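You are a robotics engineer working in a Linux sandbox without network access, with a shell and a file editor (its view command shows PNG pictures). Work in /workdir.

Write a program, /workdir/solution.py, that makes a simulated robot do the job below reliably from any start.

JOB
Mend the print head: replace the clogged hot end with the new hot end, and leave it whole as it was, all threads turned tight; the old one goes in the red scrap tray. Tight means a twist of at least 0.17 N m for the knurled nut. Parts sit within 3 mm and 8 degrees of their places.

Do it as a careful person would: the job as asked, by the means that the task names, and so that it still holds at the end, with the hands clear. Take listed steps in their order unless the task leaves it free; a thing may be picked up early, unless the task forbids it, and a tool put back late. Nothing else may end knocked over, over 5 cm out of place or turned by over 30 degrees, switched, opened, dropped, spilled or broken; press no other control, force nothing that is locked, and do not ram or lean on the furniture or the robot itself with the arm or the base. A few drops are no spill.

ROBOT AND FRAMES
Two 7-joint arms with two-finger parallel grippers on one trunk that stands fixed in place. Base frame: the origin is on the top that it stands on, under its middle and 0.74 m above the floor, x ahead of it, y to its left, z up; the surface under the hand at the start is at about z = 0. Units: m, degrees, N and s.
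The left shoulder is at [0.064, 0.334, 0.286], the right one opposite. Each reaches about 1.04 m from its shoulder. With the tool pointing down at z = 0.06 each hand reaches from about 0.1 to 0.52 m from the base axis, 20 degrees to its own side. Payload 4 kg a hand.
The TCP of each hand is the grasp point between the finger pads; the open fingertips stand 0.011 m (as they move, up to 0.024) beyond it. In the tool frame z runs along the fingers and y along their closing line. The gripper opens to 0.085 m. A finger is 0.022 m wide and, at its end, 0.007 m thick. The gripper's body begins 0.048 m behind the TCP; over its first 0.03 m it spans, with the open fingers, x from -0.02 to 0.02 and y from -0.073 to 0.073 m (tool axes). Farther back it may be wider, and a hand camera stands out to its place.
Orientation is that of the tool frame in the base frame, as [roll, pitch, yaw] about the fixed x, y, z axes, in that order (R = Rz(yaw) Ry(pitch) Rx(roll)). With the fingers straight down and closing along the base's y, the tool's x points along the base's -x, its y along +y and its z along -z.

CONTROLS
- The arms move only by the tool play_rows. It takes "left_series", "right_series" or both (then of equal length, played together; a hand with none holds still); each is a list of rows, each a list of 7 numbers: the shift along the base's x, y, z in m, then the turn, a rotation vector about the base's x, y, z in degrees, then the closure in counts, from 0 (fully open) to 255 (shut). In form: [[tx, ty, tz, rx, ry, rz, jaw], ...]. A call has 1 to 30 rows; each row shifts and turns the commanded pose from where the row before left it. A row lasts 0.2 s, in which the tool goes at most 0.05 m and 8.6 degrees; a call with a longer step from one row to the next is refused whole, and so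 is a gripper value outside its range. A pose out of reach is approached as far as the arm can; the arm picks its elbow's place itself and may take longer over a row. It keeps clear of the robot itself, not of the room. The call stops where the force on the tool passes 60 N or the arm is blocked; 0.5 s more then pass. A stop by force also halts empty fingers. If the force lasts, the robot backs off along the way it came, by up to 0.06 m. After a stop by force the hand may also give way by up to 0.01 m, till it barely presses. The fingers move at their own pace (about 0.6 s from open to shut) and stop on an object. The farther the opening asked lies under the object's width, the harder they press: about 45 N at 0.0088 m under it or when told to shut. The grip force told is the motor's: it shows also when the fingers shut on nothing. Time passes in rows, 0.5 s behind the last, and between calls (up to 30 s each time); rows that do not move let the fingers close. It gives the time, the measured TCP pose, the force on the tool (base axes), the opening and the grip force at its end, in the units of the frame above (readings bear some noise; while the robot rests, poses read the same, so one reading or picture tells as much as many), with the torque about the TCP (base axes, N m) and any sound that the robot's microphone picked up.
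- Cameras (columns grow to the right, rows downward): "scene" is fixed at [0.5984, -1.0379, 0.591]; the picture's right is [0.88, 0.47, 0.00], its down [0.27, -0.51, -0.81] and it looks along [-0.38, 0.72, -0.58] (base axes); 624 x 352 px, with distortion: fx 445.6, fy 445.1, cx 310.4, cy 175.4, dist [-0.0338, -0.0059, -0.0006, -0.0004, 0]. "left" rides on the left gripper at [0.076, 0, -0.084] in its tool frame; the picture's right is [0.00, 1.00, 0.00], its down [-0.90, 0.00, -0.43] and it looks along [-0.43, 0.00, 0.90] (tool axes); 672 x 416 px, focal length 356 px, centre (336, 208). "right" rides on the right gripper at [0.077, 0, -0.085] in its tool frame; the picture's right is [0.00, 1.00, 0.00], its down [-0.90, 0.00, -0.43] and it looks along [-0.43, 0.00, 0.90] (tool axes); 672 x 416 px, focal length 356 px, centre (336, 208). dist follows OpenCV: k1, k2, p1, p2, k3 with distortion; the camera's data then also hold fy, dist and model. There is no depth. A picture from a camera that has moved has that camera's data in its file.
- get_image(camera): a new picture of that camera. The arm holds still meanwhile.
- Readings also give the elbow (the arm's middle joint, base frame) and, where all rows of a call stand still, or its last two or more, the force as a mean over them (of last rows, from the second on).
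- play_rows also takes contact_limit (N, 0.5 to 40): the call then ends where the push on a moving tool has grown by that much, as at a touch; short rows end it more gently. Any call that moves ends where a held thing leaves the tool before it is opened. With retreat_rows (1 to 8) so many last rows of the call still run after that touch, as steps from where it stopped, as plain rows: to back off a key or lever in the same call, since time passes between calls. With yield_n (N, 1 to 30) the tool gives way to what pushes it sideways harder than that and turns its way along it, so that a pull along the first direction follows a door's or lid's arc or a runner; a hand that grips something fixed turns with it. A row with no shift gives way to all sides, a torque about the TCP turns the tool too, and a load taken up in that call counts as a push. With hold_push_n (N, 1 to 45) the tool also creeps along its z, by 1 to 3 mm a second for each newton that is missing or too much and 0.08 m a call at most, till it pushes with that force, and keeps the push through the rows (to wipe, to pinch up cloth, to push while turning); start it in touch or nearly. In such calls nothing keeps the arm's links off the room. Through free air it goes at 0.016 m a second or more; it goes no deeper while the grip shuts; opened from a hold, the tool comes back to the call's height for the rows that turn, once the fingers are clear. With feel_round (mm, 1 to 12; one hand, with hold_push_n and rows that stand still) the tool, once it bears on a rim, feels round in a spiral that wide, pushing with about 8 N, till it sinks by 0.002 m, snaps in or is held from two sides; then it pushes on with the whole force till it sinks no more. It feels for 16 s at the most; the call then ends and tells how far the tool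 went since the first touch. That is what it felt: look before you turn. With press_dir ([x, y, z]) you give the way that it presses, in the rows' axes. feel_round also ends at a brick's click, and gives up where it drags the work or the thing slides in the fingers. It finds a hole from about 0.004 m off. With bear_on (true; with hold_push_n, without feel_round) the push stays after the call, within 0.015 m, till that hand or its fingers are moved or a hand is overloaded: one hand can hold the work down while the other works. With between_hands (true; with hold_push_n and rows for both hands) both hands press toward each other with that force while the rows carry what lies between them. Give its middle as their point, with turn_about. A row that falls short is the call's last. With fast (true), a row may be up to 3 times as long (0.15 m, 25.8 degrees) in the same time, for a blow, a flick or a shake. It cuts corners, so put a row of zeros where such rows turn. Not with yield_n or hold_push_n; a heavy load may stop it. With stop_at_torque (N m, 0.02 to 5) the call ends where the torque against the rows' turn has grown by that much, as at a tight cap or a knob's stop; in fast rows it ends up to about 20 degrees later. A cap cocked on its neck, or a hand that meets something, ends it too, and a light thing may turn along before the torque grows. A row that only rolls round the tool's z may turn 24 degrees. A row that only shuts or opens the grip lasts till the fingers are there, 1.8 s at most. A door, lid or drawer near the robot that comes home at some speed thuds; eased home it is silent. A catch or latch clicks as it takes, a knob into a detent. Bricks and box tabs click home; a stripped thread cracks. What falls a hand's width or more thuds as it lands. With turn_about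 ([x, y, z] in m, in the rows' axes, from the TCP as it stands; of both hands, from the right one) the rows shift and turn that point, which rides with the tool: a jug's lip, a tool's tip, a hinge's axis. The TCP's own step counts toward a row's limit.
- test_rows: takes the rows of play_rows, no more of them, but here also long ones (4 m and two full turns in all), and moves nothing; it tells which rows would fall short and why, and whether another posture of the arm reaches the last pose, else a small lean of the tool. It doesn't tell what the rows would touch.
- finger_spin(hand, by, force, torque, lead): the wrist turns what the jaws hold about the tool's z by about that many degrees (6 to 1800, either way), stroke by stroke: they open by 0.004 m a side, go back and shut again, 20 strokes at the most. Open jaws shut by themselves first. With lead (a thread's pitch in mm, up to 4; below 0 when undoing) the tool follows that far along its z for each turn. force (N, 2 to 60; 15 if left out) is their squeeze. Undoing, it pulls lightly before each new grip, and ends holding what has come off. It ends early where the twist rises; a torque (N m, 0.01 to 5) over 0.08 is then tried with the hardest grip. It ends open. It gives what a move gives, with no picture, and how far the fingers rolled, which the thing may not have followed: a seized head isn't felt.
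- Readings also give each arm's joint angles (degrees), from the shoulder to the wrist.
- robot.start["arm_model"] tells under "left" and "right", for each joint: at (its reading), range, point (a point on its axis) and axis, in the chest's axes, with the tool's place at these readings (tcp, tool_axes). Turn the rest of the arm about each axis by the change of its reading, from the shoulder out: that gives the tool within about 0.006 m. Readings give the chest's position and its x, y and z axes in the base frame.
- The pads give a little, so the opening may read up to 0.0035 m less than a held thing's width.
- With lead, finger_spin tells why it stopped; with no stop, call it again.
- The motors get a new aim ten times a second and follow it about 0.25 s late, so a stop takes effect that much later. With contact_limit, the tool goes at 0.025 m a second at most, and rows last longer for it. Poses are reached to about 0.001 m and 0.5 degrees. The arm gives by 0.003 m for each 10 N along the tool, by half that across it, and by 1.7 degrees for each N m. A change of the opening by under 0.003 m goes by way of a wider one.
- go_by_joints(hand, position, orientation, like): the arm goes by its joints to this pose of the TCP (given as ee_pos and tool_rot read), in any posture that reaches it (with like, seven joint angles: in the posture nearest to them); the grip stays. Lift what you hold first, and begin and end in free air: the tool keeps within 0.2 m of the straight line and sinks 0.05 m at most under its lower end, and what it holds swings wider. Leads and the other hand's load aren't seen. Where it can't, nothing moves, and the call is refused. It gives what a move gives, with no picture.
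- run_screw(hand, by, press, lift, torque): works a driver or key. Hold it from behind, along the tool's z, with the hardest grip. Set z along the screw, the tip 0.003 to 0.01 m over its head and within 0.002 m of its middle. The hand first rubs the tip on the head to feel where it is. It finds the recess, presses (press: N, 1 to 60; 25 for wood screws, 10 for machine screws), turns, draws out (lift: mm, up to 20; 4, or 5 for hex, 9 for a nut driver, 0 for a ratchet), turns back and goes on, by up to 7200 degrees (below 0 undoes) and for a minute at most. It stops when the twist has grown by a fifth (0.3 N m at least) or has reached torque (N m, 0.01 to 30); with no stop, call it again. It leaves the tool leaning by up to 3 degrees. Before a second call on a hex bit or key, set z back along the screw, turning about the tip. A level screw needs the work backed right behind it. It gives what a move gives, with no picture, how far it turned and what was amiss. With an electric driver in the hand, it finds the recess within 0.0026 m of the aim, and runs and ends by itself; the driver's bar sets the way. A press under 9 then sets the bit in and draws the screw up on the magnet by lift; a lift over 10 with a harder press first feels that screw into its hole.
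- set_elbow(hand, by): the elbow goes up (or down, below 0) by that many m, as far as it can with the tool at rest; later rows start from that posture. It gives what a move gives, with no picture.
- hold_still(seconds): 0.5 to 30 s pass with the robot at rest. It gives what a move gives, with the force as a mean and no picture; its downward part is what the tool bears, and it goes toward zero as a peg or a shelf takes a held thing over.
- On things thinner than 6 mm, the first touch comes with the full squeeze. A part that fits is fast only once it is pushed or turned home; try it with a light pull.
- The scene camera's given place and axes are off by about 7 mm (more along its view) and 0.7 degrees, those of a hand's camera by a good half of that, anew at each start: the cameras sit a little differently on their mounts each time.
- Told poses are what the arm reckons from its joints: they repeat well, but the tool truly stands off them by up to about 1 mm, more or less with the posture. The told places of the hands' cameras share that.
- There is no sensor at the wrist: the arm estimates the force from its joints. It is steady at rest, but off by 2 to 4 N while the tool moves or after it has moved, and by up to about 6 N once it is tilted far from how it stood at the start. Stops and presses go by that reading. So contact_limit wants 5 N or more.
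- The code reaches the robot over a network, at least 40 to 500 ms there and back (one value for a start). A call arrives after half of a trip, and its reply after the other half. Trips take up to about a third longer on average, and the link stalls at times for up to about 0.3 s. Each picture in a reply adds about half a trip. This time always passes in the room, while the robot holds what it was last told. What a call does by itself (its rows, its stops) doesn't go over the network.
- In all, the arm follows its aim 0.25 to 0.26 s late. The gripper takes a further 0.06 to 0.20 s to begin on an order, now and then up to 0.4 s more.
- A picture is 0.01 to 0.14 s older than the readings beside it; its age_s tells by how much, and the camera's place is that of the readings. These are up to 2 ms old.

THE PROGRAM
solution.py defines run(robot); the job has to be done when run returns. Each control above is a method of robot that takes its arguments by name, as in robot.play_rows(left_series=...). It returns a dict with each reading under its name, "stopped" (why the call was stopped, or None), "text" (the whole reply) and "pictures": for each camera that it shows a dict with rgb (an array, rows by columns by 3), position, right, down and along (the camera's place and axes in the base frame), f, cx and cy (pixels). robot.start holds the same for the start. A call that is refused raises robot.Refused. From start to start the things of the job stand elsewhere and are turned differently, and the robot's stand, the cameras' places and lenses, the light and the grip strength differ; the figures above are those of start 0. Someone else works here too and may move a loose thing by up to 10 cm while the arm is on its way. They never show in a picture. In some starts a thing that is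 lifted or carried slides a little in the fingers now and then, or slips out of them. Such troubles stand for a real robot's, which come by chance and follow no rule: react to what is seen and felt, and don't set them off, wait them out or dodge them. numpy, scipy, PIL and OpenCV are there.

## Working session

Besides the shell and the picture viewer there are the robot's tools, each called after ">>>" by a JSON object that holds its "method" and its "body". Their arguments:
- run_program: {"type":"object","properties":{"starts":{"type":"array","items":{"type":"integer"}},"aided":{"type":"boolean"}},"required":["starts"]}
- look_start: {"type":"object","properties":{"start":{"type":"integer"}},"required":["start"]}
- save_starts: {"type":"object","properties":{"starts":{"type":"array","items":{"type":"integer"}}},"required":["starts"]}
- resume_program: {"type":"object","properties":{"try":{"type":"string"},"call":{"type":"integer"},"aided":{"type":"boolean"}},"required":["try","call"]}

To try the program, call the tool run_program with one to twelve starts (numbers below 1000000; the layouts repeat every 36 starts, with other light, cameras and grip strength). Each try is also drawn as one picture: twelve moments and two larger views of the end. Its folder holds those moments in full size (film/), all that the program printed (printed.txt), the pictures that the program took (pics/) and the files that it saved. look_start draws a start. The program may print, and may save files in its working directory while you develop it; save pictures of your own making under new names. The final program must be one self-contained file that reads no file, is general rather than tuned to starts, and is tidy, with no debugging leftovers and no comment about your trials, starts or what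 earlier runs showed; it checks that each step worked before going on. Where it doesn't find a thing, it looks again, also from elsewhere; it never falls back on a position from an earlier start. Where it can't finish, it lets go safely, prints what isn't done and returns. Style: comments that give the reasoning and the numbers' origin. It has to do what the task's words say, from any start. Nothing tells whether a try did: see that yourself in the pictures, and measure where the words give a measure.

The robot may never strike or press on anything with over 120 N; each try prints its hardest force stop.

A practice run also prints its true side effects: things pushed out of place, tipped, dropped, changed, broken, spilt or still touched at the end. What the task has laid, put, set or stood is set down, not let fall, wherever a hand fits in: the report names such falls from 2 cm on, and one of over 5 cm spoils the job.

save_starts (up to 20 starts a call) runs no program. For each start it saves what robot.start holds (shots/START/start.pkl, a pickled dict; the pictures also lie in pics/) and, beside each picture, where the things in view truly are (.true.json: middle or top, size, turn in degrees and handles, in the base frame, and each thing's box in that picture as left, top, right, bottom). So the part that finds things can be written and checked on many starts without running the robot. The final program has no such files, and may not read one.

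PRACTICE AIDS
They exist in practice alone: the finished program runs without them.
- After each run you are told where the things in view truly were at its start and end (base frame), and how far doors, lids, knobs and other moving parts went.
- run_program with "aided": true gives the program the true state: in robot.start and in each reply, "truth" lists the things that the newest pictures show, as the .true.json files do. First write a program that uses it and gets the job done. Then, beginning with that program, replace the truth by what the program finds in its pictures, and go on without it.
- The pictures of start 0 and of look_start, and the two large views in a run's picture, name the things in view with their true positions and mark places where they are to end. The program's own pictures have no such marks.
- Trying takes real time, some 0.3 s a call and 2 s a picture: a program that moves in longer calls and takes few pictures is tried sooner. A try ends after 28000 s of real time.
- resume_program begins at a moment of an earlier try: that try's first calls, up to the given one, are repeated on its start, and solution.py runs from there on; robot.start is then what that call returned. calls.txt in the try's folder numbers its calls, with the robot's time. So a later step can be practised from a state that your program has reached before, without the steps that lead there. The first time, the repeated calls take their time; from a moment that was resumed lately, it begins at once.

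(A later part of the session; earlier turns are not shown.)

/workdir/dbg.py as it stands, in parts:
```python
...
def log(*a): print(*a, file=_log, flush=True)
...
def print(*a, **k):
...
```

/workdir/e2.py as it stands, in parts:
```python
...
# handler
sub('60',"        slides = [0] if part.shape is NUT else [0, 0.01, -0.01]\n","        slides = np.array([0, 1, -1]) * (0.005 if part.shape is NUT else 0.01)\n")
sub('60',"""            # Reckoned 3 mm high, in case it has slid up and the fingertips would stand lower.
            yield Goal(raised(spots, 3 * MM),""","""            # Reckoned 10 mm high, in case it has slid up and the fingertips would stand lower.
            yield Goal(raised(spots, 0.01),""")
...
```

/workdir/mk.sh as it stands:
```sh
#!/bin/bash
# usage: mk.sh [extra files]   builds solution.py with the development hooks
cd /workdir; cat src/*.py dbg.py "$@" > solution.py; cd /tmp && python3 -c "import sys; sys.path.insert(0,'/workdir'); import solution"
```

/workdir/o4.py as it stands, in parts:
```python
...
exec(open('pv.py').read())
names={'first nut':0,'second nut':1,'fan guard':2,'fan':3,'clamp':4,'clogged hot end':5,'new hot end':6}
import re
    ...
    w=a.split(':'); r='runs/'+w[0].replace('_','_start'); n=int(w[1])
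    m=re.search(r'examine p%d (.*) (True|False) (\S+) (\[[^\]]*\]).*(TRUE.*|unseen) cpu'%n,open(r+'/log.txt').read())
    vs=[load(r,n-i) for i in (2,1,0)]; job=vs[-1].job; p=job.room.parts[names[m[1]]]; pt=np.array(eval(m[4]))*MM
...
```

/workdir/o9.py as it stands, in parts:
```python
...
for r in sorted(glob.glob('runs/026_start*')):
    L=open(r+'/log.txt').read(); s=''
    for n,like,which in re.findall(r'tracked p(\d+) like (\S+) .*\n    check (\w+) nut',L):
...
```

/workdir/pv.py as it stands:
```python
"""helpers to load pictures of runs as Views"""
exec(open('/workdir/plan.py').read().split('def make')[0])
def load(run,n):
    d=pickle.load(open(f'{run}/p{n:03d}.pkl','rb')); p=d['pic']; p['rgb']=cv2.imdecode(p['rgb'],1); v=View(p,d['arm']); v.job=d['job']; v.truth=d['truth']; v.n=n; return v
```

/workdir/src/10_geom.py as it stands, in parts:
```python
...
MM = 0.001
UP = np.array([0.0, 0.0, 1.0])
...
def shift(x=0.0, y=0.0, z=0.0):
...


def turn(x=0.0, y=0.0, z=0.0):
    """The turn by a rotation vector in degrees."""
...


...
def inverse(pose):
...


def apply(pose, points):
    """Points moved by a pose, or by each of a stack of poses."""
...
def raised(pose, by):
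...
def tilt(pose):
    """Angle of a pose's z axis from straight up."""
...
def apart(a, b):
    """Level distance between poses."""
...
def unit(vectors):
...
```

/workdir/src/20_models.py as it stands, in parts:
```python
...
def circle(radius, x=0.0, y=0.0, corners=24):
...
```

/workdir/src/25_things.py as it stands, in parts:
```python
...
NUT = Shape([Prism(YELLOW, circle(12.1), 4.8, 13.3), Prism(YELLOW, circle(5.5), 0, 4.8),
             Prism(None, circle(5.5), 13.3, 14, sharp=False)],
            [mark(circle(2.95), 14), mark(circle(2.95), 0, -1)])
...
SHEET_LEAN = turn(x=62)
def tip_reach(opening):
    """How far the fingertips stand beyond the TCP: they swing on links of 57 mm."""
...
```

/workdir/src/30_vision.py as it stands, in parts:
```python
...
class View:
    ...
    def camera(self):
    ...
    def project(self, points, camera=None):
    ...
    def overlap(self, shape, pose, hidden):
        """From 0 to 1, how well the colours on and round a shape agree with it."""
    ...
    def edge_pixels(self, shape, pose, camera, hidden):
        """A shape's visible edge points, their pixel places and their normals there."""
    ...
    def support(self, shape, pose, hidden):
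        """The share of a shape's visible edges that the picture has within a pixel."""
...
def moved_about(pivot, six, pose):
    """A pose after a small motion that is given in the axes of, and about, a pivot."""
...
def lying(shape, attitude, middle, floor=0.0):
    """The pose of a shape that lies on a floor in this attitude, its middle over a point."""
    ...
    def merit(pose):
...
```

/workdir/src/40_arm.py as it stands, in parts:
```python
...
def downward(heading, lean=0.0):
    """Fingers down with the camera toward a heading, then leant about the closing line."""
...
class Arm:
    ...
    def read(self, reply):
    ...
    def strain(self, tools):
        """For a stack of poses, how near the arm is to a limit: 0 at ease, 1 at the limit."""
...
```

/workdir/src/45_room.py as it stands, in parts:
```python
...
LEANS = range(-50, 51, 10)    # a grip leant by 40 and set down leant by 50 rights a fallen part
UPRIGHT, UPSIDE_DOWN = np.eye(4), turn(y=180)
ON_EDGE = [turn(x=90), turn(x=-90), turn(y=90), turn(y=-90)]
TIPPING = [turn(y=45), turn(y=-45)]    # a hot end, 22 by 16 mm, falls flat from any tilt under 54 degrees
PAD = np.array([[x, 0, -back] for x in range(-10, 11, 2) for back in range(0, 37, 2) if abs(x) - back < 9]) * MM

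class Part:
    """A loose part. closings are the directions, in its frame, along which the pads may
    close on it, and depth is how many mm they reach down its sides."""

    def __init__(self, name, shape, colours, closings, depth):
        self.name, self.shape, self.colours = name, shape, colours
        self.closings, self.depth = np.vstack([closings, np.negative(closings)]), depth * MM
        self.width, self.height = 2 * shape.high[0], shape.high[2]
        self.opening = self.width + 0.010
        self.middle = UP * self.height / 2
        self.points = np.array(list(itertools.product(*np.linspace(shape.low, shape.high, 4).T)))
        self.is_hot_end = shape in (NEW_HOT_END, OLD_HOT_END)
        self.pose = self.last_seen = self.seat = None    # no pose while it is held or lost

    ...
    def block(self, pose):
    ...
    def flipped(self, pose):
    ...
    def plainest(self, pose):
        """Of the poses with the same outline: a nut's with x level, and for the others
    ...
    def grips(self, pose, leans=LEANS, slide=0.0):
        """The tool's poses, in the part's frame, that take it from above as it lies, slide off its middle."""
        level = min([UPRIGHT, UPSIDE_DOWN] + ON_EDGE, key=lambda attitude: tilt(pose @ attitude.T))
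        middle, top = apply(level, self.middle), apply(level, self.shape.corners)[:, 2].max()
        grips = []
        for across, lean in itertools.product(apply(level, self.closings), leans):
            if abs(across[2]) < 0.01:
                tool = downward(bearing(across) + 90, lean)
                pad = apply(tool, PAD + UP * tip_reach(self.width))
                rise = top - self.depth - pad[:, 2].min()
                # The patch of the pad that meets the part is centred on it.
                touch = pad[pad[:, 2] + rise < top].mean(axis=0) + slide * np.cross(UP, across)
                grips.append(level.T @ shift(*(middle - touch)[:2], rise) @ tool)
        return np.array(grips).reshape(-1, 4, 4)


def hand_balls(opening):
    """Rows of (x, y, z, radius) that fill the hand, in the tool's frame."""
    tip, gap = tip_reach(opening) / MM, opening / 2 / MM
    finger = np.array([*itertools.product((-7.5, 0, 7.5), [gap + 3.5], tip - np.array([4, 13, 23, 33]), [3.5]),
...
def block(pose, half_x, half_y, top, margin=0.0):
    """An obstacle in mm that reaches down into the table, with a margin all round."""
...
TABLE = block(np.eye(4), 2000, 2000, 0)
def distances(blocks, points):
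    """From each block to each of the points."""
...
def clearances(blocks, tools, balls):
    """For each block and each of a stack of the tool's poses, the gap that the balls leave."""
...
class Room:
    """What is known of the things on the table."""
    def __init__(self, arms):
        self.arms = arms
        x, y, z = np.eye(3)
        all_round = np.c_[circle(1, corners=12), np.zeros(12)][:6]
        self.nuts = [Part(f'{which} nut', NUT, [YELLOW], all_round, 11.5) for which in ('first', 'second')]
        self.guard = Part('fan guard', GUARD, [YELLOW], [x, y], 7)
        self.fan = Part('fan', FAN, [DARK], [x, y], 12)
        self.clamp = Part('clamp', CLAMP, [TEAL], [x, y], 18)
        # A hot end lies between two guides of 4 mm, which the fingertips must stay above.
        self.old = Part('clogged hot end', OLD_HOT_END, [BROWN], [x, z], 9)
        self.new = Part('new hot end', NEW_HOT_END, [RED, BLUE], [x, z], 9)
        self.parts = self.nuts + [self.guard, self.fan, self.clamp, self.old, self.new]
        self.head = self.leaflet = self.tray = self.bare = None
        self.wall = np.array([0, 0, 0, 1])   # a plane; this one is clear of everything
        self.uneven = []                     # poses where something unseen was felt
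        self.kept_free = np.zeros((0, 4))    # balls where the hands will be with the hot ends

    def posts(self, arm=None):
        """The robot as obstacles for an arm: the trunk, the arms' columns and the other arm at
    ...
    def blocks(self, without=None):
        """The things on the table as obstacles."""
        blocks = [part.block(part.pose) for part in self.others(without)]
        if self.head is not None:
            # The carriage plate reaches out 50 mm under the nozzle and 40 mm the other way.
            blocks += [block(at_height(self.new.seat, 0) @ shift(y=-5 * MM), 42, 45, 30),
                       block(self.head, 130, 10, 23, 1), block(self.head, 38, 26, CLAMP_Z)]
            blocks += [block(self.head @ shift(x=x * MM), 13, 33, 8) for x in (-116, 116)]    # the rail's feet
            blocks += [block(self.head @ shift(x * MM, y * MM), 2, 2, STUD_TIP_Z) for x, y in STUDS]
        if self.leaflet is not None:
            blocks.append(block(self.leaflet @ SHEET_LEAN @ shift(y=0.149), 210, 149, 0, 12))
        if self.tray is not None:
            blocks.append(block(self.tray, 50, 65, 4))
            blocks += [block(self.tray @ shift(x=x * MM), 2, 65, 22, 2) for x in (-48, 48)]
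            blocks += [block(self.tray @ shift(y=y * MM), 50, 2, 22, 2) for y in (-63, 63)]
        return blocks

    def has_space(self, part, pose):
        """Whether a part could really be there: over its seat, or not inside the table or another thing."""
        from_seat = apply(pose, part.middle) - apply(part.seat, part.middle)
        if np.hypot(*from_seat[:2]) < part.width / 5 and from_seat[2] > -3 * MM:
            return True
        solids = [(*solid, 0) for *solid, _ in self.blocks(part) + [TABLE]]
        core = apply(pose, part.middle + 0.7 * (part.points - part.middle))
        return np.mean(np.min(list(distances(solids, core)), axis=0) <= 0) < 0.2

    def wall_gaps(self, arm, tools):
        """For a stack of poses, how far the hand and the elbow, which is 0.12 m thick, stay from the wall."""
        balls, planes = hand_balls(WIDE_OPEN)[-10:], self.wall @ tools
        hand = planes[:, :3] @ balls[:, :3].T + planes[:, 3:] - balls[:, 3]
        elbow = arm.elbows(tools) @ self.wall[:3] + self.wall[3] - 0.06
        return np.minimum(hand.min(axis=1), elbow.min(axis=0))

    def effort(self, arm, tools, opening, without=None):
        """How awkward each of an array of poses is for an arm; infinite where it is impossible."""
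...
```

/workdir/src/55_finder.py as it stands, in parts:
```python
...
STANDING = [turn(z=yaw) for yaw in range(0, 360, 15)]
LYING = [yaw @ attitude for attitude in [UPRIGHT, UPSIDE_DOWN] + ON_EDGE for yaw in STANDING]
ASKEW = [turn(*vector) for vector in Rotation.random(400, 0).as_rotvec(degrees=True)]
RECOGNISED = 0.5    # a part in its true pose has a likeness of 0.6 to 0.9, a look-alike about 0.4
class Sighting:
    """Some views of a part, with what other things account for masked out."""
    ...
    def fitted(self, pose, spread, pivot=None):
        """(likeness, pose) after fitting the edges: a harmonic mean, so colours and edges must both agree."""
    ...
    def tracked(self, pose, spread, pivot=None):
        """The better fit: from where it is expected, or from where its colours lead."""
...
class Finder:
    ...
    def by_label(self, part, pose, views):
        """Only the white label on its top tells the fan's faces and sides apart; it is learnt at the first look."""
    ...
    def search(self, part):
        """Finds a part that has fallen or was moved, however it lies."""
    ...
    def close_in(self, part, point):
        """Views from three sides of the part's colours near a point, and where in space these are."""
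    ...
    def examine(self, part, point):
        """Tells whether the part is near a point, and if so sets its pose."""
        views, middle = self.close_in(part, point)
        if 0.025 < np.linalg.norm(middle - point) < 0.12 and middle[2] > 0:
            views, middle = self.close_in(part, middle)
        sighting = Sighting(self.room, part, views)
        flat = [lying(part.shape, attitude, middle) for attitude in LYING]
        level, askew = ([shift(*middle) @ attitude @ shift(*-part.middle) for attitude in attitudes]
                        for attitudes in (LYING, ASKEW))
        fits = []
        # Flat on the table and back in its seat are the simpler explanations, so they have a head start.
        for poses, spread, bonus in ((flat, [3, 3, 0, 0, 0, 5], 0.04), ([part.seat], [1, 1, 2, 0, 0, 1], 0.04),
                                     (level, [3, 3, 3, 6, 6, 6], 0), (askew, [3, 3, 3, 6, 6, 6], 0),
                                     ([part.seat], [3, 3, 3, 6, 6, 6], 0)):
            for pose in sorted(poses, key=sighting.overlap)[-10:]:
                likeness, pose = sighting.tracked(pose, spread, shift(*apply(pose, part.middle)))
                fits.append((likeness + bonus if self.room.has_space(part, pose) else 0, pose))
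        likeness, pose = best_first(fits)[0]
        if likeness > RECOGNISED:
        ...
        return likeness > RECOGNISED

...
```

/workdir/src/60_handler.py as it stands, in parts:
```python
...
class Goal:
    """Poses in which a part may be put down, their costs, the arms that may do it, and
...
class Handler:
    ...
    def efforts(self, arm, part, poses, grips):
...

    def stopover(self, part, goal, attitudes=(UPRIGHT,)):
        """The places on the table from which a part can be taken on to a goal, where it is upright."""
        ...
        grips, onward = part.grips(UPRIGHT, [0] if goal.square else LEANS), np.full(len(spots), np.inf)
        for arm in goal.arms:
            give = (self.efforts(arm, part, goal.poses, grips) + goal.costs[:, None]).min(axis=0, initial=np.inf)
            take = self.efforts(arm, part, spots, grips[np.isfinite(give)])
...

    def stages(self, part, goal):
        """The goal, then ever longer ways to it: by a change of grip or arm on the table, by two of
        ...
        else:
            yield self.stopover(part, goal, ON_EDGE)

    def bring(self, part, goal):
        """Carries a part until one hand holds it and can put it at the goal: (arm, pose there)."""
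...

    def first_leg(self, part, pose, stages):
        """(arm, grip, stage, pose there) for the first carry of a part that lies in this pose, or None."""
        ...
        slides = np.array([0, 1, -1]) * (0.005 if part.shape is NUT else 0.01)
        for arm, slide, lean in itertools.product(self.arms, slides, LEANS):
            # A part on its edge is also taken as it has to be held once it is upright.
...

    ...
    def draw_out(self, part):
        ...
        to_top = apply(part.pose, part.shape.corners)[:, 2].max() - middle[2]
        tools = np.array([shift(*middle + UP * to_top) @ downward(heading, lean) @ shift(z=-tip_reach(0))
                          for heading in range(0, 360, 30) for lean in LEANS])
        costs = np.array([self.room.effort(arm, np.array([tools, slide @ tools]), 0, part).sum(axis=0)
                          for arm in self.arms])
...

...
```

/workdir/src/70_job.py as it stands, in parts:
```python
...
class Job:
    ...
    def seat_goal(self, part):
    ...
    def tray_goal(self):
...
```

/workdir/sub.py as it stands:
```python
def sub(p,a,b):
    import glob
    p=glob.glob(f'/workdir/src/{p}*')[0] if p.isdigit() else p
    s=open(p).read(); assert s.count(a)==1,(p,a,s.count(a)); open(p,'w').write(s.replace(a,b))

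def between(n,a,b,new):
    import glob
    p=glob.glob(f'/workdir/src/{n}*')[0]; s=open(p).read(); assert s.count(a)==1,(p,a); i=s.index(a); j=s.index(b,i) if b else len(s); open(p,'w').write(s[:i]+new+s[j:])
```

View /workdir/v/m1.png

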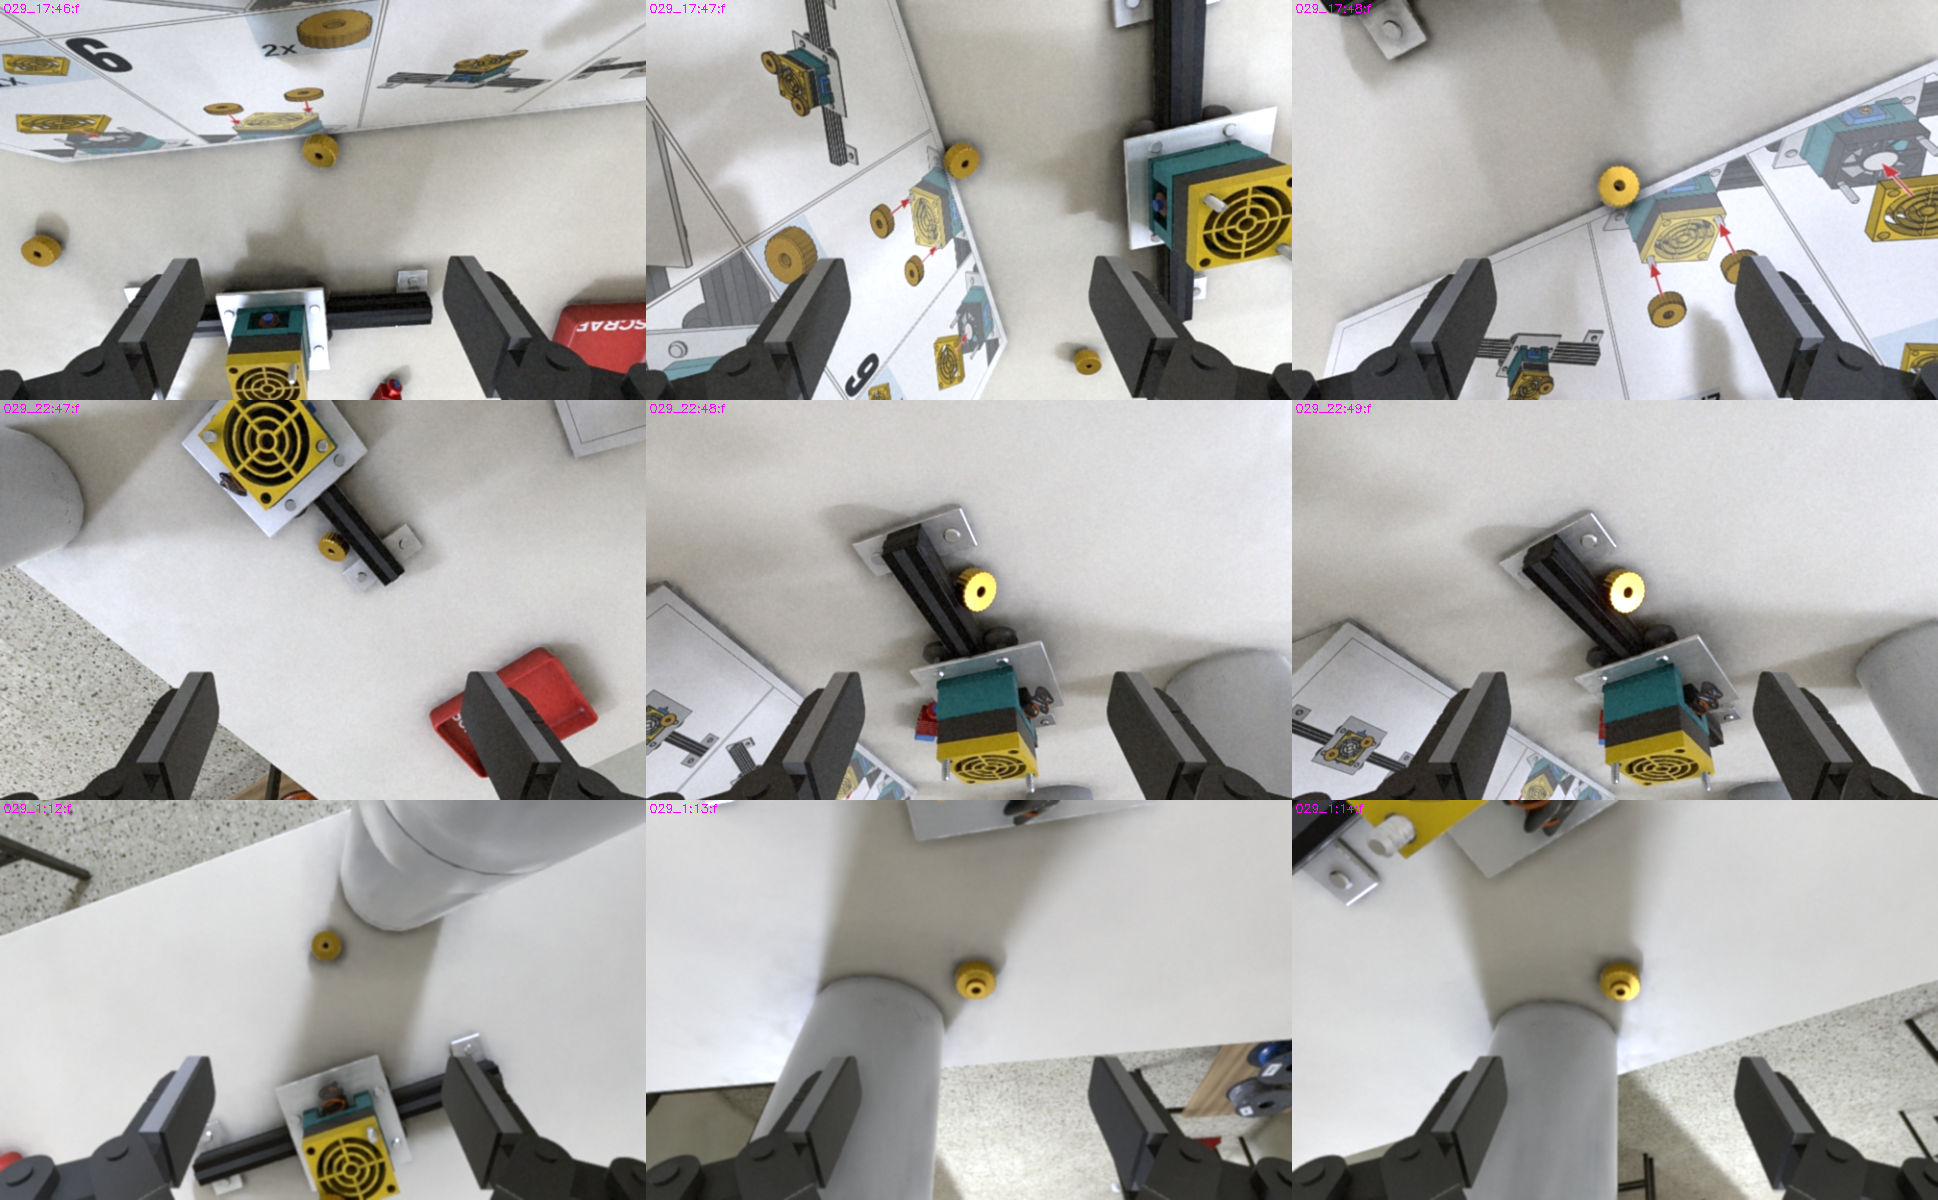

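```bash
cd /workdir && cat > e5.py <<'E'
from sub import sub, between
sub('45', "TIPPING = [", "ON_RIM = turn(x=36)    # a nut on its rim and its collar, which is 4.8 mm high and 6.6 mm narrower\nTIPPING = [")
sub('45', "        self.is_hot_end = shape in", "        self.attitudes = [UPRIGHT, UPSIDE_DOWN] + ([ON_EDGE[0], ON_RIM] if shape is NUT else ON_EDGE)\n        self.is_hot_end = shape in")
sub('45', "class Part:\n", '''def nearest_level(pose):
    """The attitude flat on a face or a side that is nearest to how a thing lies."""
    return min([UPRIGHT, UPSIDE_DOWN] + ON_EDGE, key=lambda attitude: tilt(pose @ attitude.T))


class Part:
''')
sub('45', "        level = min([UPRIGHT, UPSIDE_DOWN] + ON_EDGE, key=lambda attitude: tilt(pose @ attitude.T))\n", "        level = nearest_level(pose)\n")
sub('45', "            blocks.append(block(self.leaflet @ SHEET_LEAN @ shift(y=0.149), 210, 149, 0, 12))\n",
"""            # There is no margin at its foot, where only fingertips come, and these feel their way.
            sheet = self.leaflet @ SHEET_LEAN
            blocks += [block(sheet @ shift(y=0.149), 210, 149, -4), block(sheet @ shift(y=0.179), 210, 119, 0, 12)]
""")
sub('45', "    def has_space(self, part, pose):\n", '''    def solid(self, points, without):
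        """Which of the points are inside the table or a thing on it."""
        solids = [(*solid, 0) for *solid, _ in self.blocks(without) + [TABLE]]
        return np.min(list(distances(solids, points)), axis=0) <= 1e-9

    def floor_under(self, point, without):
        plumb_line = np.linspace(point, point * [1, 1, 0], 200)
        return max(plumb_line[self.solid(plumb_line, without).argmax(), 2], 0)

    def has_space(self, part, pose):
''')
between('45', "        solids = [(*solid, 0) for *solid, _ in self.blocks(part) + [TABLE]]", "\n    def wall_gaps", """        core = apply(pose, part.middle + 0.7 * (part.points - part.middle))
        return self.solid(core, part).mean() < 0.2
""")
between('55', "        flat = [lying(part.shape, attitude, middle) for attitude in LYING]", "        likeness, pose = best_first(fits)[0]", """        flat, free = [3, 3, 0, 0, 0, 5], [3, 3, 3, 6, 6, 6]
        # Flat on something or back in its seat are the simpler explanations, so they have a head start.
        guesses = [([lying(part.shape, yaw @ attitude, middle, floor) for yaw in STANDING], 3, flat, 0.04)
                   for attitude in part.attitudes for floor in {0, self.room.floor_under(middle, part)}]
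        guesses += [([part.seat], 1, [1, 1, 2, 0, 0, 1], 0.04), ([part.seat], 1, free, 0)]
        guesses += [([shift(*middle) @ attitude @ shift(*-part.middle) for attitude in attitudes], 10, free, 0)
                    for attitudes in (LYING, ASKEW)]
        fits = []
        for poses, count, spread, bonus in guesses:
            for pose in sorted(poses, key=sighting.overlap)[-count:]:
                likeness, pose = sighting.tracked(pose, spread, shift(*apply(pose, part.middle)))
                fits.append((likeness + bonus if self.room.has_space(part, pose) else 0, pose))
""")
sub('60', """        them, and for a fallen part by tipping it flat or standing it on its edge first.\"\"\"""",
"""        them, for a fallen part by tipping it flat or standing it on its edge first, and last by
        taking it as it lies to where there is more room.\"\"\"""")
sub('60', """            yield self.stopover(part, goal, ON_EDGE)
""", """            yield self.stopover(part, goal, ON_EDGE[:1] if part.shape is NUT else ON_EDGE)
        if part.pose is not None:
            spots, crowding = self.room.spots(part, [nearest_level(part.pose)])
            leant = part.grips(part.pose, [-50, 50])
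            choices = sum(np.isfinite(self.efforts(arm, part, spots, leant)).mean(axis=1) for arm in self.arms)
            yield Goal(spots, crowding - 10 * choices + 20 * (apart(spots, part.pose) < 0.04), self.arms)
""")
sub('60', "ON_EDGE[:1] if part.shape is NUT else ON_EDGE", "ON_EDGE")
between('60', "        tools = np.array([shift(*middle + UP * to_top)", "        costs = np.array([self.room.effort(arm, np.array([tools", """        # Leant fingers touch with a corner. Set down a little behind the middle, they also push a nut's collar.
        touch = shift(*middle + UP * to_top - 0.008 * unit(slide[:3, 3]))
        tools = np.array([touch @ downward(heading, lean) @ shift(np.sign(lean) * 0.008, 0, -tip_reach(0))
                          for heading in range(0, 360, 30) for lean in LEANS])
""")
E
python3 e5.py && ./mk.sh && cat > o10.py <<'E'
"""replays logged examine calls, then plans the first leg"""
exec(open('pv.py').read())
names={'first nut':0,'second nut':1,'fan guard':2,'fan':3,'clamp':4,'clogged hot end':5,'new hot end':6}
import re,resource
bf=best_first; B=[0]
def best_first(e):
    r=bf(e)
    if r: B[0]=r[0][0]
    return r
for a in sys.argv[1:]:
    w=a.split(':'); r='runs/'+w[0].replace('_','_start'); n=int(w[1])
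    m=re.search(r'examine p%d (.*) (True|False) (\S+) (\[[^\]]*\]).*(TRUE.*|unseen) cpu'%n,open(r+'/log.txt').read())
    vs=[load(r,n-i) for i in (2,1,0)]; job=vs[-1].job; p=job.room.parts[names[m[1]]]; pt=np.array(eval(m[4]))*MM
    p.attitudes=Room(job.arms).parts[names[m[1]]].attitudes
    it=itertools.cycle(vs); job.mover.look_at=lambda *a:next(it); job.finder.by_label=lambda p,pose,v:pose
    t0=time.time(); ok=job.finder.examine(p,pt); s=''; like=B[0]
    if ok:
        s='%s t%.0f'%((apply(p.pose,p.middle)*1000).round().astype(int).tolist(),tilt(p.pose)); h=job.handler
        leg=h.first_leg(p,p.pose,h.stages(p,job.tray_goal() if p is job.room.old else job.seat_goal(p)))
        s+=' '+m[5]+(' no grip' if leg is None else ' %s lean %.0f to %s t%.0f'%(leg[0].name,180-tilt(p.pose@leg[1]),(leg[3][:2,3]*1000).round(),tilt(leg[3])))
        if leg and tilt(leg[3])>135:
            p.pose=p.plainest(leg[3]) if p.shape is NUT else leg[3]; leg=h.first_leg(p,p.pose,h.stages(p,job.seat_goal(p))); s+=' then '+('none' if leg is None else 't%.0f'%tilt(leg[3]))
    print(a,m[1],m[3],'->',ok,'%.2f'%like,s,'%.0fs'%(time.time()-t0),resource.getrusage(0).ru_maxrss//1000,'MB',flush=True)
E
python3 -c "
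exec(open('/workdir/pv.py').read())
for l in (-40,0,40):
    T=downward(0,l)@shift(np.sign(l)*.008,0,-tip_reach(0)); p=apply(T,PAD+UP*tip_reach(0)); print(l,(p[p[:,2].argmin()]*1000).round(1))"
export OMP_NUM_THREADS=1; (timeout 550 python3 o10.py 029_0:20 029_0:33 029_12:33 029_1:14 029_17:17 029_17:40 > /tmp/a 2>&1 & timeout 550 python3 o10.py 029_17:48 029_17:58 029_22:30 029_22:41 029_22:49 029_22:58 > /tmp/b 2>&1; wait); cat /tmp/a /tmp/b
```

```text
-40 [0. 0. 0.]
0 [-8.  0.  0.]
40 [0. 0. 0.]
029_0:20 first nut 0.84 -> True 0.87 [268, -296, 88] t0 TRUE [268, -295, 89] y-16.0 t0 left lean 0 to [ 233. -279.] t0 3s 125 MB
029_0:33 second nut 0.82 -> True 0.82 [279, -273, 90] t25 TRUE [280, -272, 91] y140.0 t28 left lean 25 to [ 290. -279.] t0 3s 142 MB
029_12:33 second nut 0.57 -> True 0.70 [195, -101, 89] t2 TRUE [194, -101, 89] y-62.0 t0 left lean 2 to [ 208. -102.] t0 4s 143 MB
029_1:14 first nut 0.82 -> True 0.81 [137, -358, 7] t180 TRUE [138, -357, 7] y-131.0 t180 right lean 50 to [ 387. -441.] t180 then t180 85s 767 MB
029_17:17 first nut 0.63 -> True 0.64 [268, -265, 90] t20 TRUE [270, -266, 91] y-5.0 t37 left lean 10 to [ 298. -171.] t0 5s 767 MB
029_17:40 second nut 0.65 -> True 0.86 [268, -268, 88] t0 TRUE [268, -268, 89] y135.0 t0 left lean 0 to [ 290. -278.] t0 4s 767 MB
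029_17:48 second nut 0.51 -> True 0.63 [397, -209, 7] t0 TRUE [398, -210, 9] y-153.0 t36 left lean 20 to [ 298. -171.] t0 4s 146 MB
029_17:58 second nut 0.65 -> True 0.65 [397, -209, 7] t0 TRUE [398, -210, 9] y-153.0 t36 left lean 10 to [ 298. -171.] t0 4s 163 MB
029_22:30 second nut 0.75 -> True 0.79 [275, -281, 88] t180 TRUE [276, -281, 89] y-150.0 t180 right lean 10 to [ 352. -458.] t180 then t180 86s 730 MB
029_22:41 second nut 0.63 -> True 0.63 [320, -347, 37] t177 TRUE [320, -347, 31] y75.0 t0 right lean 7 to [ 352. -458.] t180 then t180 87s 734 MB
029_22:49 second nut 0.59 -> True 0.59 [303, -354, 15] t137 TRUE [304, -350, 10] y82.0 t43 right lean 36 to [ 352. -458.] t180 then t180 79s 736 MB
029_22:58 second nut 0.54 -> True 0.54 [301, -353, 15] t144 TRUE [302, -351, 9] y84.0 t37 right lean 24 to [ 352. -458.] t180 then t180 79s 736 MB
```

```bash
cd /workdir && cat > o11.py <<'E'
exec(open('pv.py').read())
import re
ims=[]
for a in sys.argv[1:]:
    w=a.split(':'); r='runs/'+w[0].replace('_','_start'); n=int(w[1])
    m=re.search(r'examine p%d (.*) (True|False) (\S+) (\[[^\]]*\]).*TRUE (\[[^\]]*\]) \S+ t(\S+) cpu'%n,open(r+'/log.txt').read())
    vs=[load(r,n-i) for i in (2,1,0)]; job=vs[-1].job; p=job.room.nuts['second' in m[1]]; c=np.array(eval(m[5]))*MM; t=float(m[6])
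    it=itertools.cycle(vs); job.mover.look_at=lambda *a:next(it); mid=job.finder.close_in(p,c)[1]
    S=Sighting(job.room,p,vs)
    l,T=best_first(S.fitted(shift(*c)@y@turn(x=t)@shift(*-p.middle),[1,1,1,2,2,2],shift(*c)) for y in STANDING)[0]
    print(a,'true',c*1000,'mid',(mid*1000).round(),'floor %.3f'%job.room.floor_under(mid,p),'like %.2f ov %.2f sup %.2f'%(l,S.overlap(T),S.support(T)),job.room.has_space(p,T),[round(v.overlap(NUT,T,h),2) for v,h in zip(vs,S.hidden)])
    for v in vs:
        cc=v.project(c); rr=.025*356/np.linalg.norm(c-v.camera[:3,3]); k=130/rr; M=np.array([[k,0,130-cc[0]*k],[0,k,130-cc[1]*k]]); im=cv2.warpAffine(bgr(v),M,(260,260),flags=cv2.INTER_CUBIC)
        for u in v.edge_pixels(NUT,T,v.camera,v.fingers)[1]: cv2.circle(im,tuple((M@np.r_[u,1]).round().astype(int).tolist()),1,(255,0,0))
        ims.append(im)
sheet(ims,'m1',6)
E
python3 o11.py 029_17:48 029_17:17 029_22:41 029_22:49
```

```text
029_17:48 true [ 398. -210.    9.] mid [ 394. -213.    6.] floor 0.000 like 0.85 ov 0.97 sup 0.75 True [0.97, 0.97, 0.98]
029_17:17 true [ 270. -266.   91.] mid [ 267. -266.   91.] floor 0.080 like 0.78 ov 0.87 sup 0.71 True [0.83, 0.88, 0.9]
029_22:41 true [ 320. -347.   31.] mid [ 321. -347.   36.] floor 0.022 like 0.83 ov 0.93 sup 0.74 True [0.93, 0.95, 0.92]
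029_22:49 true [ 304. -350.   10.] mid [ 303. -354.   14.] floor 0.000 like 0.72 ov 0.81 sup 0.64 True [0.91, 0.9, 0.61]
```

View /workdir/v/m1.png

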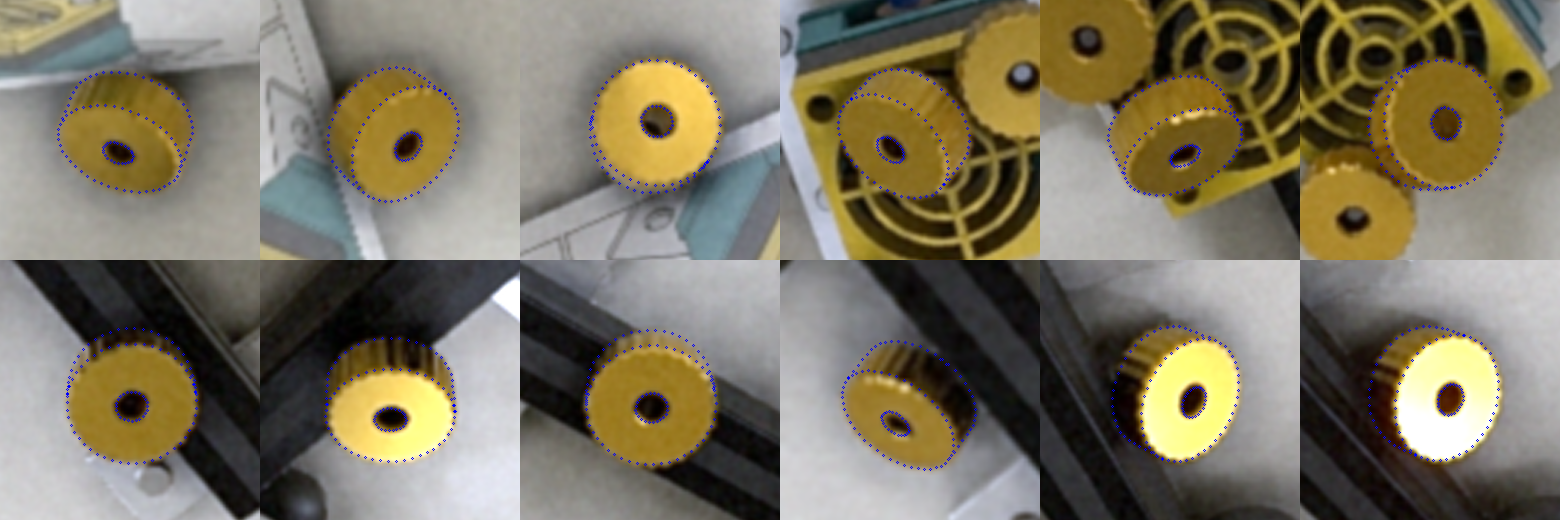

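```bash
cd /workdir && cat > e6.py <<'E'
from sub import sub, between
between('55', "        fits = []\n        for poses, count, spread, bonus", "        if likeness > RECOGNISED:\n            part.pose = self.by_label(part, part.plainest", """        likeness, pose = self.best_fit(part, sighting, guesses)
        # Edges hold a fit in the nearest hollow, so it is jolted every way for as long as that helps.
        for _ in range(4):
            jolted = [moved_about(shift(*apply(pose, part.middle)), jolt, twin)
                      for twin in (pose, part.flipped(pose)) for jolt in both_ways([3, 3, 3, 15, 15, 15])]
            better = self.best_fit(part, sighting, [(jolted, len(jolted), free, 0)])
            if better[0] < likeness + 0.01:
                break
            likeness, pose = better
""")
sub('55', "    def examine(self, part, point):\n", '''    def best_fit(self, part, sighting, guesses):
        """(likeness, pose) from groups of guesses: (poses, how many of them to fit, spread, head start)."""
        fits = []
        for poses, count, spread, head_start in guesses:
            for pose in sorted(poses, key=sighting.overlap)[-count:]:
                likeness, pose = sighting.tracked(pose, spread, shift(*apply(pose, part.middle)))
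                fits.append((likeness + head_start if self.room.has_space(part, pose) else 0, pose))
        return best_first(fits)[0]

    def examine(self, part, point):
''')
sub('55', "flat, free = [3, 3, 0, 0, 0, 5],", "flat, free = [3, 3, 0.1, 0, 0, 5],")
sub('55', "flat, free = [3, 3, 0.1, 0, 0, 5],", "flat, free = [3, 3, 0, 0, 0, 5],")
sub('30', "    moves = [sign * step for step in np.diag(np.asarray(steps, float)) if step.any() for sign in (1, -1)]\n", "    moves = both_ways(steps)\n")
sub('30', "def climb(merit", '''def both_ways(steps):
    """Small motions by each of six steps alone, forth and back; steps of 0 are left out."""
    return [sign * step for step in np.diag(np.asarray(steps, float)) if step.any() for sign in (1, -1)]


def climb(merit''')
sub('30', "for a better merit; steps of 0 are left out.", "for a better merit.")
E
python3 e6.py && ./mk.sh && sed -i 's/^    if ok:$/    if ok and len(w)==2:/; s/^    print(a,m\[1\],m\[3\]/    if ok and not s: s="%s t%.0f "%((apply(p.pose,p.middle)*1000).round().astype(int).tolist(),tilt(p.pose))+m[5]\n    print(a,m[1],m[3]/' o10.py && export OMP_NUM_THREADS=1 && (python3 o10.py 029_17:48:n 029_17:58:n 029_17:17:n 029_22:41:n 029_22:49:n 029_22:58:n 029_12:33:n 025_3:52:n > /tmp/a 2>&1 &
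cat > o12.py <<'E'
exec(open('pv.py').read())
v=load('runs/029_start22',30); job=v.job; room=job.room; p=room.nuts[1]
b=hand_balls(p.opening)
def gap(T): return (clearances([TABLE],T[None],b)[0,0]*1000).round(1)
U=lying(NUT,UPSIDE_DOWN,(0,0))
for held,name in ((UPSIDE_DOWN,'as upside down'),(UPRIGHT,'as upright')):
  for slide in (0,.005,-.005):
    for lean in (30,40,50):
        out=[]
        for g in p.grips(held,[lean],slide):
            for A in ON_EDGE[:1]:
                T=lying(NUT,A,(0,0))@g
                if T[2,2]<-.5 and abs(T[2,1])<.1: out.append((round(180-tilt(T)),gap(T),gap(lying(NUT,held,(0,0))@g)))
        print(name,slide,lean,out)
E
python3 o12.py | sed 's/np.float64//g'; wait; cat /tmp/a)
```

```text
as upside down 0 30 []
as upside down 0 40 [(50, (-0.3), (3.0))]
as upside down 0 50 [(40, (-0.4), (2.7))]
as upside down 0.005 30 []
as upside down 0.005 40 [(50, (4.7), (3.0))]
as upside down 0.005 50 [(40, (4.6), (2.7))]
as upside down -0.005 30 []
as upside down -0.005 40 [(50, (-3.5), (3.0))]
as upside down -0.005 50 [(40, (-3.5), (2.7))]
as upright 0 30 []
as upright 0 40 [(50, (-0.3), (3.0))]
as upright 0 50 [(40, (-0.4), (2.7))]
as upright 0.005 30 []
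as upright 0.005 40 [(50, (4.7), (3.0))]
as upright 0.005 50 [(40, (4.6), (2.7))]
as upright -0.005 30 []
as upright -0.005 40 [(50, (-3.5), (3.0))]
as upright -0.005 50 [(40, (-3.5), (2.7))]
029_17:48:n second nut 0.51 -> True 0.86 [398, -209, 7] t36 TRUE [398, -210, 9] y-153.0 t36 7s 125 MB
029_17:58:n second nut 0.65 -> True 0.85 [398, -209, 8] t36 TRUE [398, -210, 9] y-153.0 t36 9s 142 MB
029_17:17:n first nut 0.63 -> True 0.62 [268, -265, 90] t20 TRUE [270, -266, 91] y-5.0 t37 6s 144 MB
029_22:41:n second nut 0.63 -> True 0.84 [320, -347, 32] t2 TRUE [320, -347, 31] y75.0 t0 9s 144 MB
029_22:49:n second nut 0.59 -> True 0.73 [305, -351, 12] t43 TRUE [304, -350, 10] y82.0 t43 7s 144 MB
029_22:58:n second nut 0.54 -> True 0.66 [303, -351, 11] t38 TRUE [302, -351, 9] y84.0 t37 8s 144 MB
029_12:33:n second nut 0.57 -> True 0.72 [195, -101, 89] t2 TRUE [194, -101, 89] y-62.0 t0 9s 144 MB
025_3:52:n fan 0.45 -> False 0.43  7s 148 MB
```

```bash
cd /workdir && cat > e7.py <<'E'
from sub import sub, between
sub('45', "        self.attitudes = [UPRIGHT, UPSIDE_DOWN] + ([ON_EDGE[0], ON_RIM] if shape is NUT else ON_EDGE)\n",
"""        self.sides = ON_EDGE[:1] if shape is NUT else ON_EDGE
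        self.attitudes = [UPRIGHT, UPSIDE_DOWN] + self.sides + [ON_RIM] * (shape is NUT)
        self.slides = np.array([0, 1, -1]) * (0.005 if shape is NUT else 0.01)    # of a grip, off the middle
""")
sub('45', "        return np.array(grips).reshape(-1, 4, 4)\n", '''        return np.array(grips).reshape(-1, 4, 4)

    def turning_grips(self, pose):
        """The grips that are leant far enough to give it a quarter turn."""
        return np.vstack([self.grips(pose, (-50, -40, 40, 50), slide) for slide in self.slides])
''')
between('60', "    def stopover(self, part, goal", "        for arm in goal.arms:\n            give", '''    def stopover(self, part, goal, attitudes=(UPRIGHT,), grips=None):
        """The places on the table from which one of the grips takes a part on to a goal."""
        if grips is None:
            grips = part.grips(UPRIGHT, [0] if goal.square else LEANS)
        spots, crowding = self.room.spots(part, attitudes)
        onward = np.full(len(spots), np.inf)
''')
between('60', "            yield Goal(raised(spots, 3 * MM)", "    def bring(", """            goal = Goal(raised(spots, 3 * MM), crowding + 4 * apart(spots, self.room.head), self.arms)
        else:
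            goal = self.stopover(part, goal, part.sides, part.turning_grips(UPRIGHT))
        yield goal
        if part.pose is not None:
            yield self.stopover(part, goal, [nearest_level(part.pose)], part.turning_grips(part.pose))

""")
sub('60', "        slides = np.array([0, 1, -1]) * (0.005 if part.shape is NUT else 0.01)\n", "")
sub('60', "itertools.product(self.arms, slides, LEANS)", "itertools.product(self.arms, part.slides, LEANS)")
E
python3 e7.py && ./mk.sh && sed -i 's/^    p.attitudes=.*/    p.__dict__.update({k:x for k,x in Room(job.arms).parts[names[m[1]]].__dict__.items() if k not in p.__dict__})/' o10.py && export OMP_NUM_THREADS=1 && (python3 o10.py 029_1:14 029_17:48 029_22:41 > /tmp/a 2>&1 & python3 o10.py 029_22:30 029_22:49 029_22:58 025_22:17 025_22:25 > /tmp/b 2>&1; wait); cat /tmp/a /tmp/b
```

```text
029_1:14 first nut 0.82 -> True 0.78 [137, -358, 7] t180 TRUE [138, -357, 7] y-131.0 t180 right lean 50 to [ 459. -394.] t90 34s 696 MB
029_17:48 second nut 0.51 -> True 0.86 [398, -209, 7] t36 TRUE [398, -210, 9] y-153.0 t36 no grip 7s 696 MB
029_22:41 second nut 0.63 -> True 0.84 [320, -347, 32] t2 TRUE [320, -347, 31] y75.0 t0 left lean 12 to [ 334. -188.] t0 13s 696 MB
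029_22:30 second nut 0.75 -> True 0.75 [275, -281, 88] t180 TRUE [276, -281, 89] y-150.0 t180 right lean 50 to [ 442. -411.] t90 33s 670 MB
029_22:49 second nut 0.59 -> True 0.73 [305, -351, 12] t43 TRUE [304, -350, 10] y82.0 t43 left lean 7 to [ 118. -170.] t0 7s 670 MB
029_22:58 second nut 0.54 -> True 0.66 [303, -351, 11] t38 TRUE [302, -351, 9] y84.0 t37 no grip 8s 670 MB
025_22:17 second nut 0.80 -> True 0.77 [208, -47, 12] t90 TRUE [208, -47, 11] y-120.0 t90 no grip 29s 673 MB
025_22:25 second nut 0.86 -> True 0.83 [187, -51, 7] t180 TRUE [187, -51, 7] y-127.0 t180 right lean 10 to [ 586. -278.] t180 then t180 57s 675 MB
```

```bash
cd /workdir && cat > e8.py <<'E'
from sub import sub, between
sub('45', "ON_EDGE[:1] if shape is NUT", "ON_EDGE[:2] if shape is NUT")
sub('45', "np.array([0, 1, -1]) * (0.005", "np.array([0, 1, -1, 1.6, -1.6]) * (0.005")
sub('45', "for slide in self.slides])", "for slide in self.slides[:3]])")
sub('60', "        return self.room.effort(arm, poses[:, None] @ grips, part.opening, part)\n",
'''        """A table of the efforts with each of the grips on a part in each of the poses."""
        batches = np.array_split(poses, len(poses) * len(grips) // 20000 + 1)    # to keep the arrays small
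        return np.vstack([self.room.effort(arm, batch[:, None] @ grips, part.opening, part) for batch in batches])
''')
E
python3 e8.py && ./mk.sh && sed -i 's/p.pose=p.plainest(leg\[3\]) if p.shape is NUT else leg\[3\]/p.pose=leg[3]/; s/if leg and tilt(leg\[3\])>135:/for _ in range(3):\n          if leg and tilt(leg[3])>60:/' o10.py && export OMP_NUM_THREADS=1 && (python3 o10.py 029_1:14 029_17:48 029_22:58 029_22:30 > /tmp/a 2>&1 & python3 o10.py 025_22:17 025_22:25 > /tmp/b 2>&1; wait); cat /tmp/a /tmp/b
```

```text
029_1:14 first nut 0.82 -> True 0.78 [137, -358, 7] t180 TRUE [138, -357, 7] y-131.0 t180 right lean 50 to [ 459. -394.] t90 then t0 38s 184 MB
029_17:48 second nut 0.51 -> True 0.86 [398, -209, 7] t36 TRUE [398, -210, 9] y-153.0 t36 no grip 8s 184 MB
029_22:58 second nut 0.54 -> True 0.66 [303, -351, 11] t38 TRUE [302, -351, 9] y84.0 t37 no grip 8s 184 MB
029_22:30 second nut 0.75 -> True 0.75 [275, -281, 88] t180 TRUE [276, -281, 89] y-150.0 t180 left lean 40 to [ 319. -434.] t90 then t0 37s 199 MB
025_22:17 second nut 0.80 -> True 0.77 [208, -47, 12] t90 TRUE [208, -47, 11] y-120.0 t90 right lean 0 to [ 430. -300.] t90 then t0 36s 183 MB
025_22:25 second nut 0.86 -> True 0.83 [187, -51, 7] t180 TRUE [187, -51, 7] y-127.0 t180 left lean 40 to [ 301. -434.] t90 then t0 37s 200 MB
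```

```bash
cd /workdir && cat > o13.py <<'E'
sys_argv=None
src=open('o10.py').read().replace("    if ok and len(w)==2:","""    room=job.room
    for arm in job.arms:
        R=[]
        for sl in p.slides:
          for lean in LEANS:
            T=p.pose@p.grips(p.pose,[lean],sl); T=T[(T[:,2,2]<-.5)]
            if not len(T): continue
            T=T[(arm.strain(T)<1)&(room.wall_gaps(arm,T)>0)]
            if not len(T): continue
            g=clearances(room.blocks(p)+room.posts(arm)+[TABLE],T,hand_balls(p.opening))
            R+=[(round(g[:,i].min()*1000,1),int(g[:,i].argmin())-len(g),float(sl),lean) for i in range(len(T))]
        print(arm.name,len(R),sorted(R)[::-1][:4], len(room.posts(arm)))
    print('in sheet',(apply(inverse(room.leaflet@SHEET_LEAN),apply(p.pose,p.middle))*1000).round(), 'in head',(apply(inverse(room.head),apply(p.pose,p.middle))*1000).round())
    if 0:""")
exec(src)
E
python3 o13.py 029_17:48 029_22:58 | sed 's/np.float64//g'
```

```text
left 365 [((-1.6), -1, 0.008, -20), ((-1.6), -1, -0.008, 20), ((-2.3), -1, 0.0, 20), ((-2.3), -12, 0.005, -20)] 4
right 131 [((-3.2), -1, 0.008, 30), ((-3.2), -1, -0.008, -30), ((-3.5), -1, 0.008, 40), ((-3.5), -1, 0.005, 50)] 4
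in sheet [-24.   4.   8.] in head [ 48. 145.   8.]
029_17:48 second nut 0.51 -> True 0.86 [398, -209, 7] t36 TRUE [398, -210, 9] y-153.0 t36 8s 125 MB
left 64 [((0.5), -15, 0.0, 50), ((0.5), -15, 0.0, -50), ((-1.7), -1, -0.008, 30), ((-2.0), -1, -0.008, 40)] 4
right 144 [((0.5), -15, 0.0, -50), ((-0.1), -1, 0.005, -30), ((-0.1), -1, -0.005, 30), ((-0.4), -1, 0.005, -40)] 4
in sheet [159. -74. 163.] in head [ 81. -22.  12.]
029_22:58 second nut 0.54 -> True 0.66 [303, -351, 11] t38 TRUE [302, -351, 9] y84.0 t37 8s 142 MB
```

```bash
cd /workdir && cat > e9.py <<'E'
from sub import sub, between
sub('45', "        grips = []\n        for across", "        # Beside a tilted part the table rises, so the fingers go less deep.\n        depth = self.depth * (1 if tilt(pose @ level.T) < 15 else 0.7)\n        grips = []\n        for across")
sub('45', "rise = top - self.depth - pad", "rise = top - depth - pad")
E
python3 e9.py && ./mk.sh && python3 o10.py 029_17:48 029_22:58 029_0:33 && ./mk.sh xnut.py
```

```text
029_17:48 second nut 0.51 -> True 0.86 [398, -209, 7] t36 TRUE [398, -210, 9] y-153.0 t36 left lean 16 to [ 298. -171.] t0 8s 147 MB
029_22:58 second nut 0.54 -> True 0.66 [303, -351, 11] t38 TRUE [302, -351, 9] y84.0 t37 left lean 12 to [ 118. -170.] t0 9s 166 MB
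029_0:33 second nut 0.82 -> True 0.83 [279, -273, 90] t26 TRUE [280, -272, 91] y140.0 t28 left lean 26 to [ 290. -279.] t0 9s 166 MB
```

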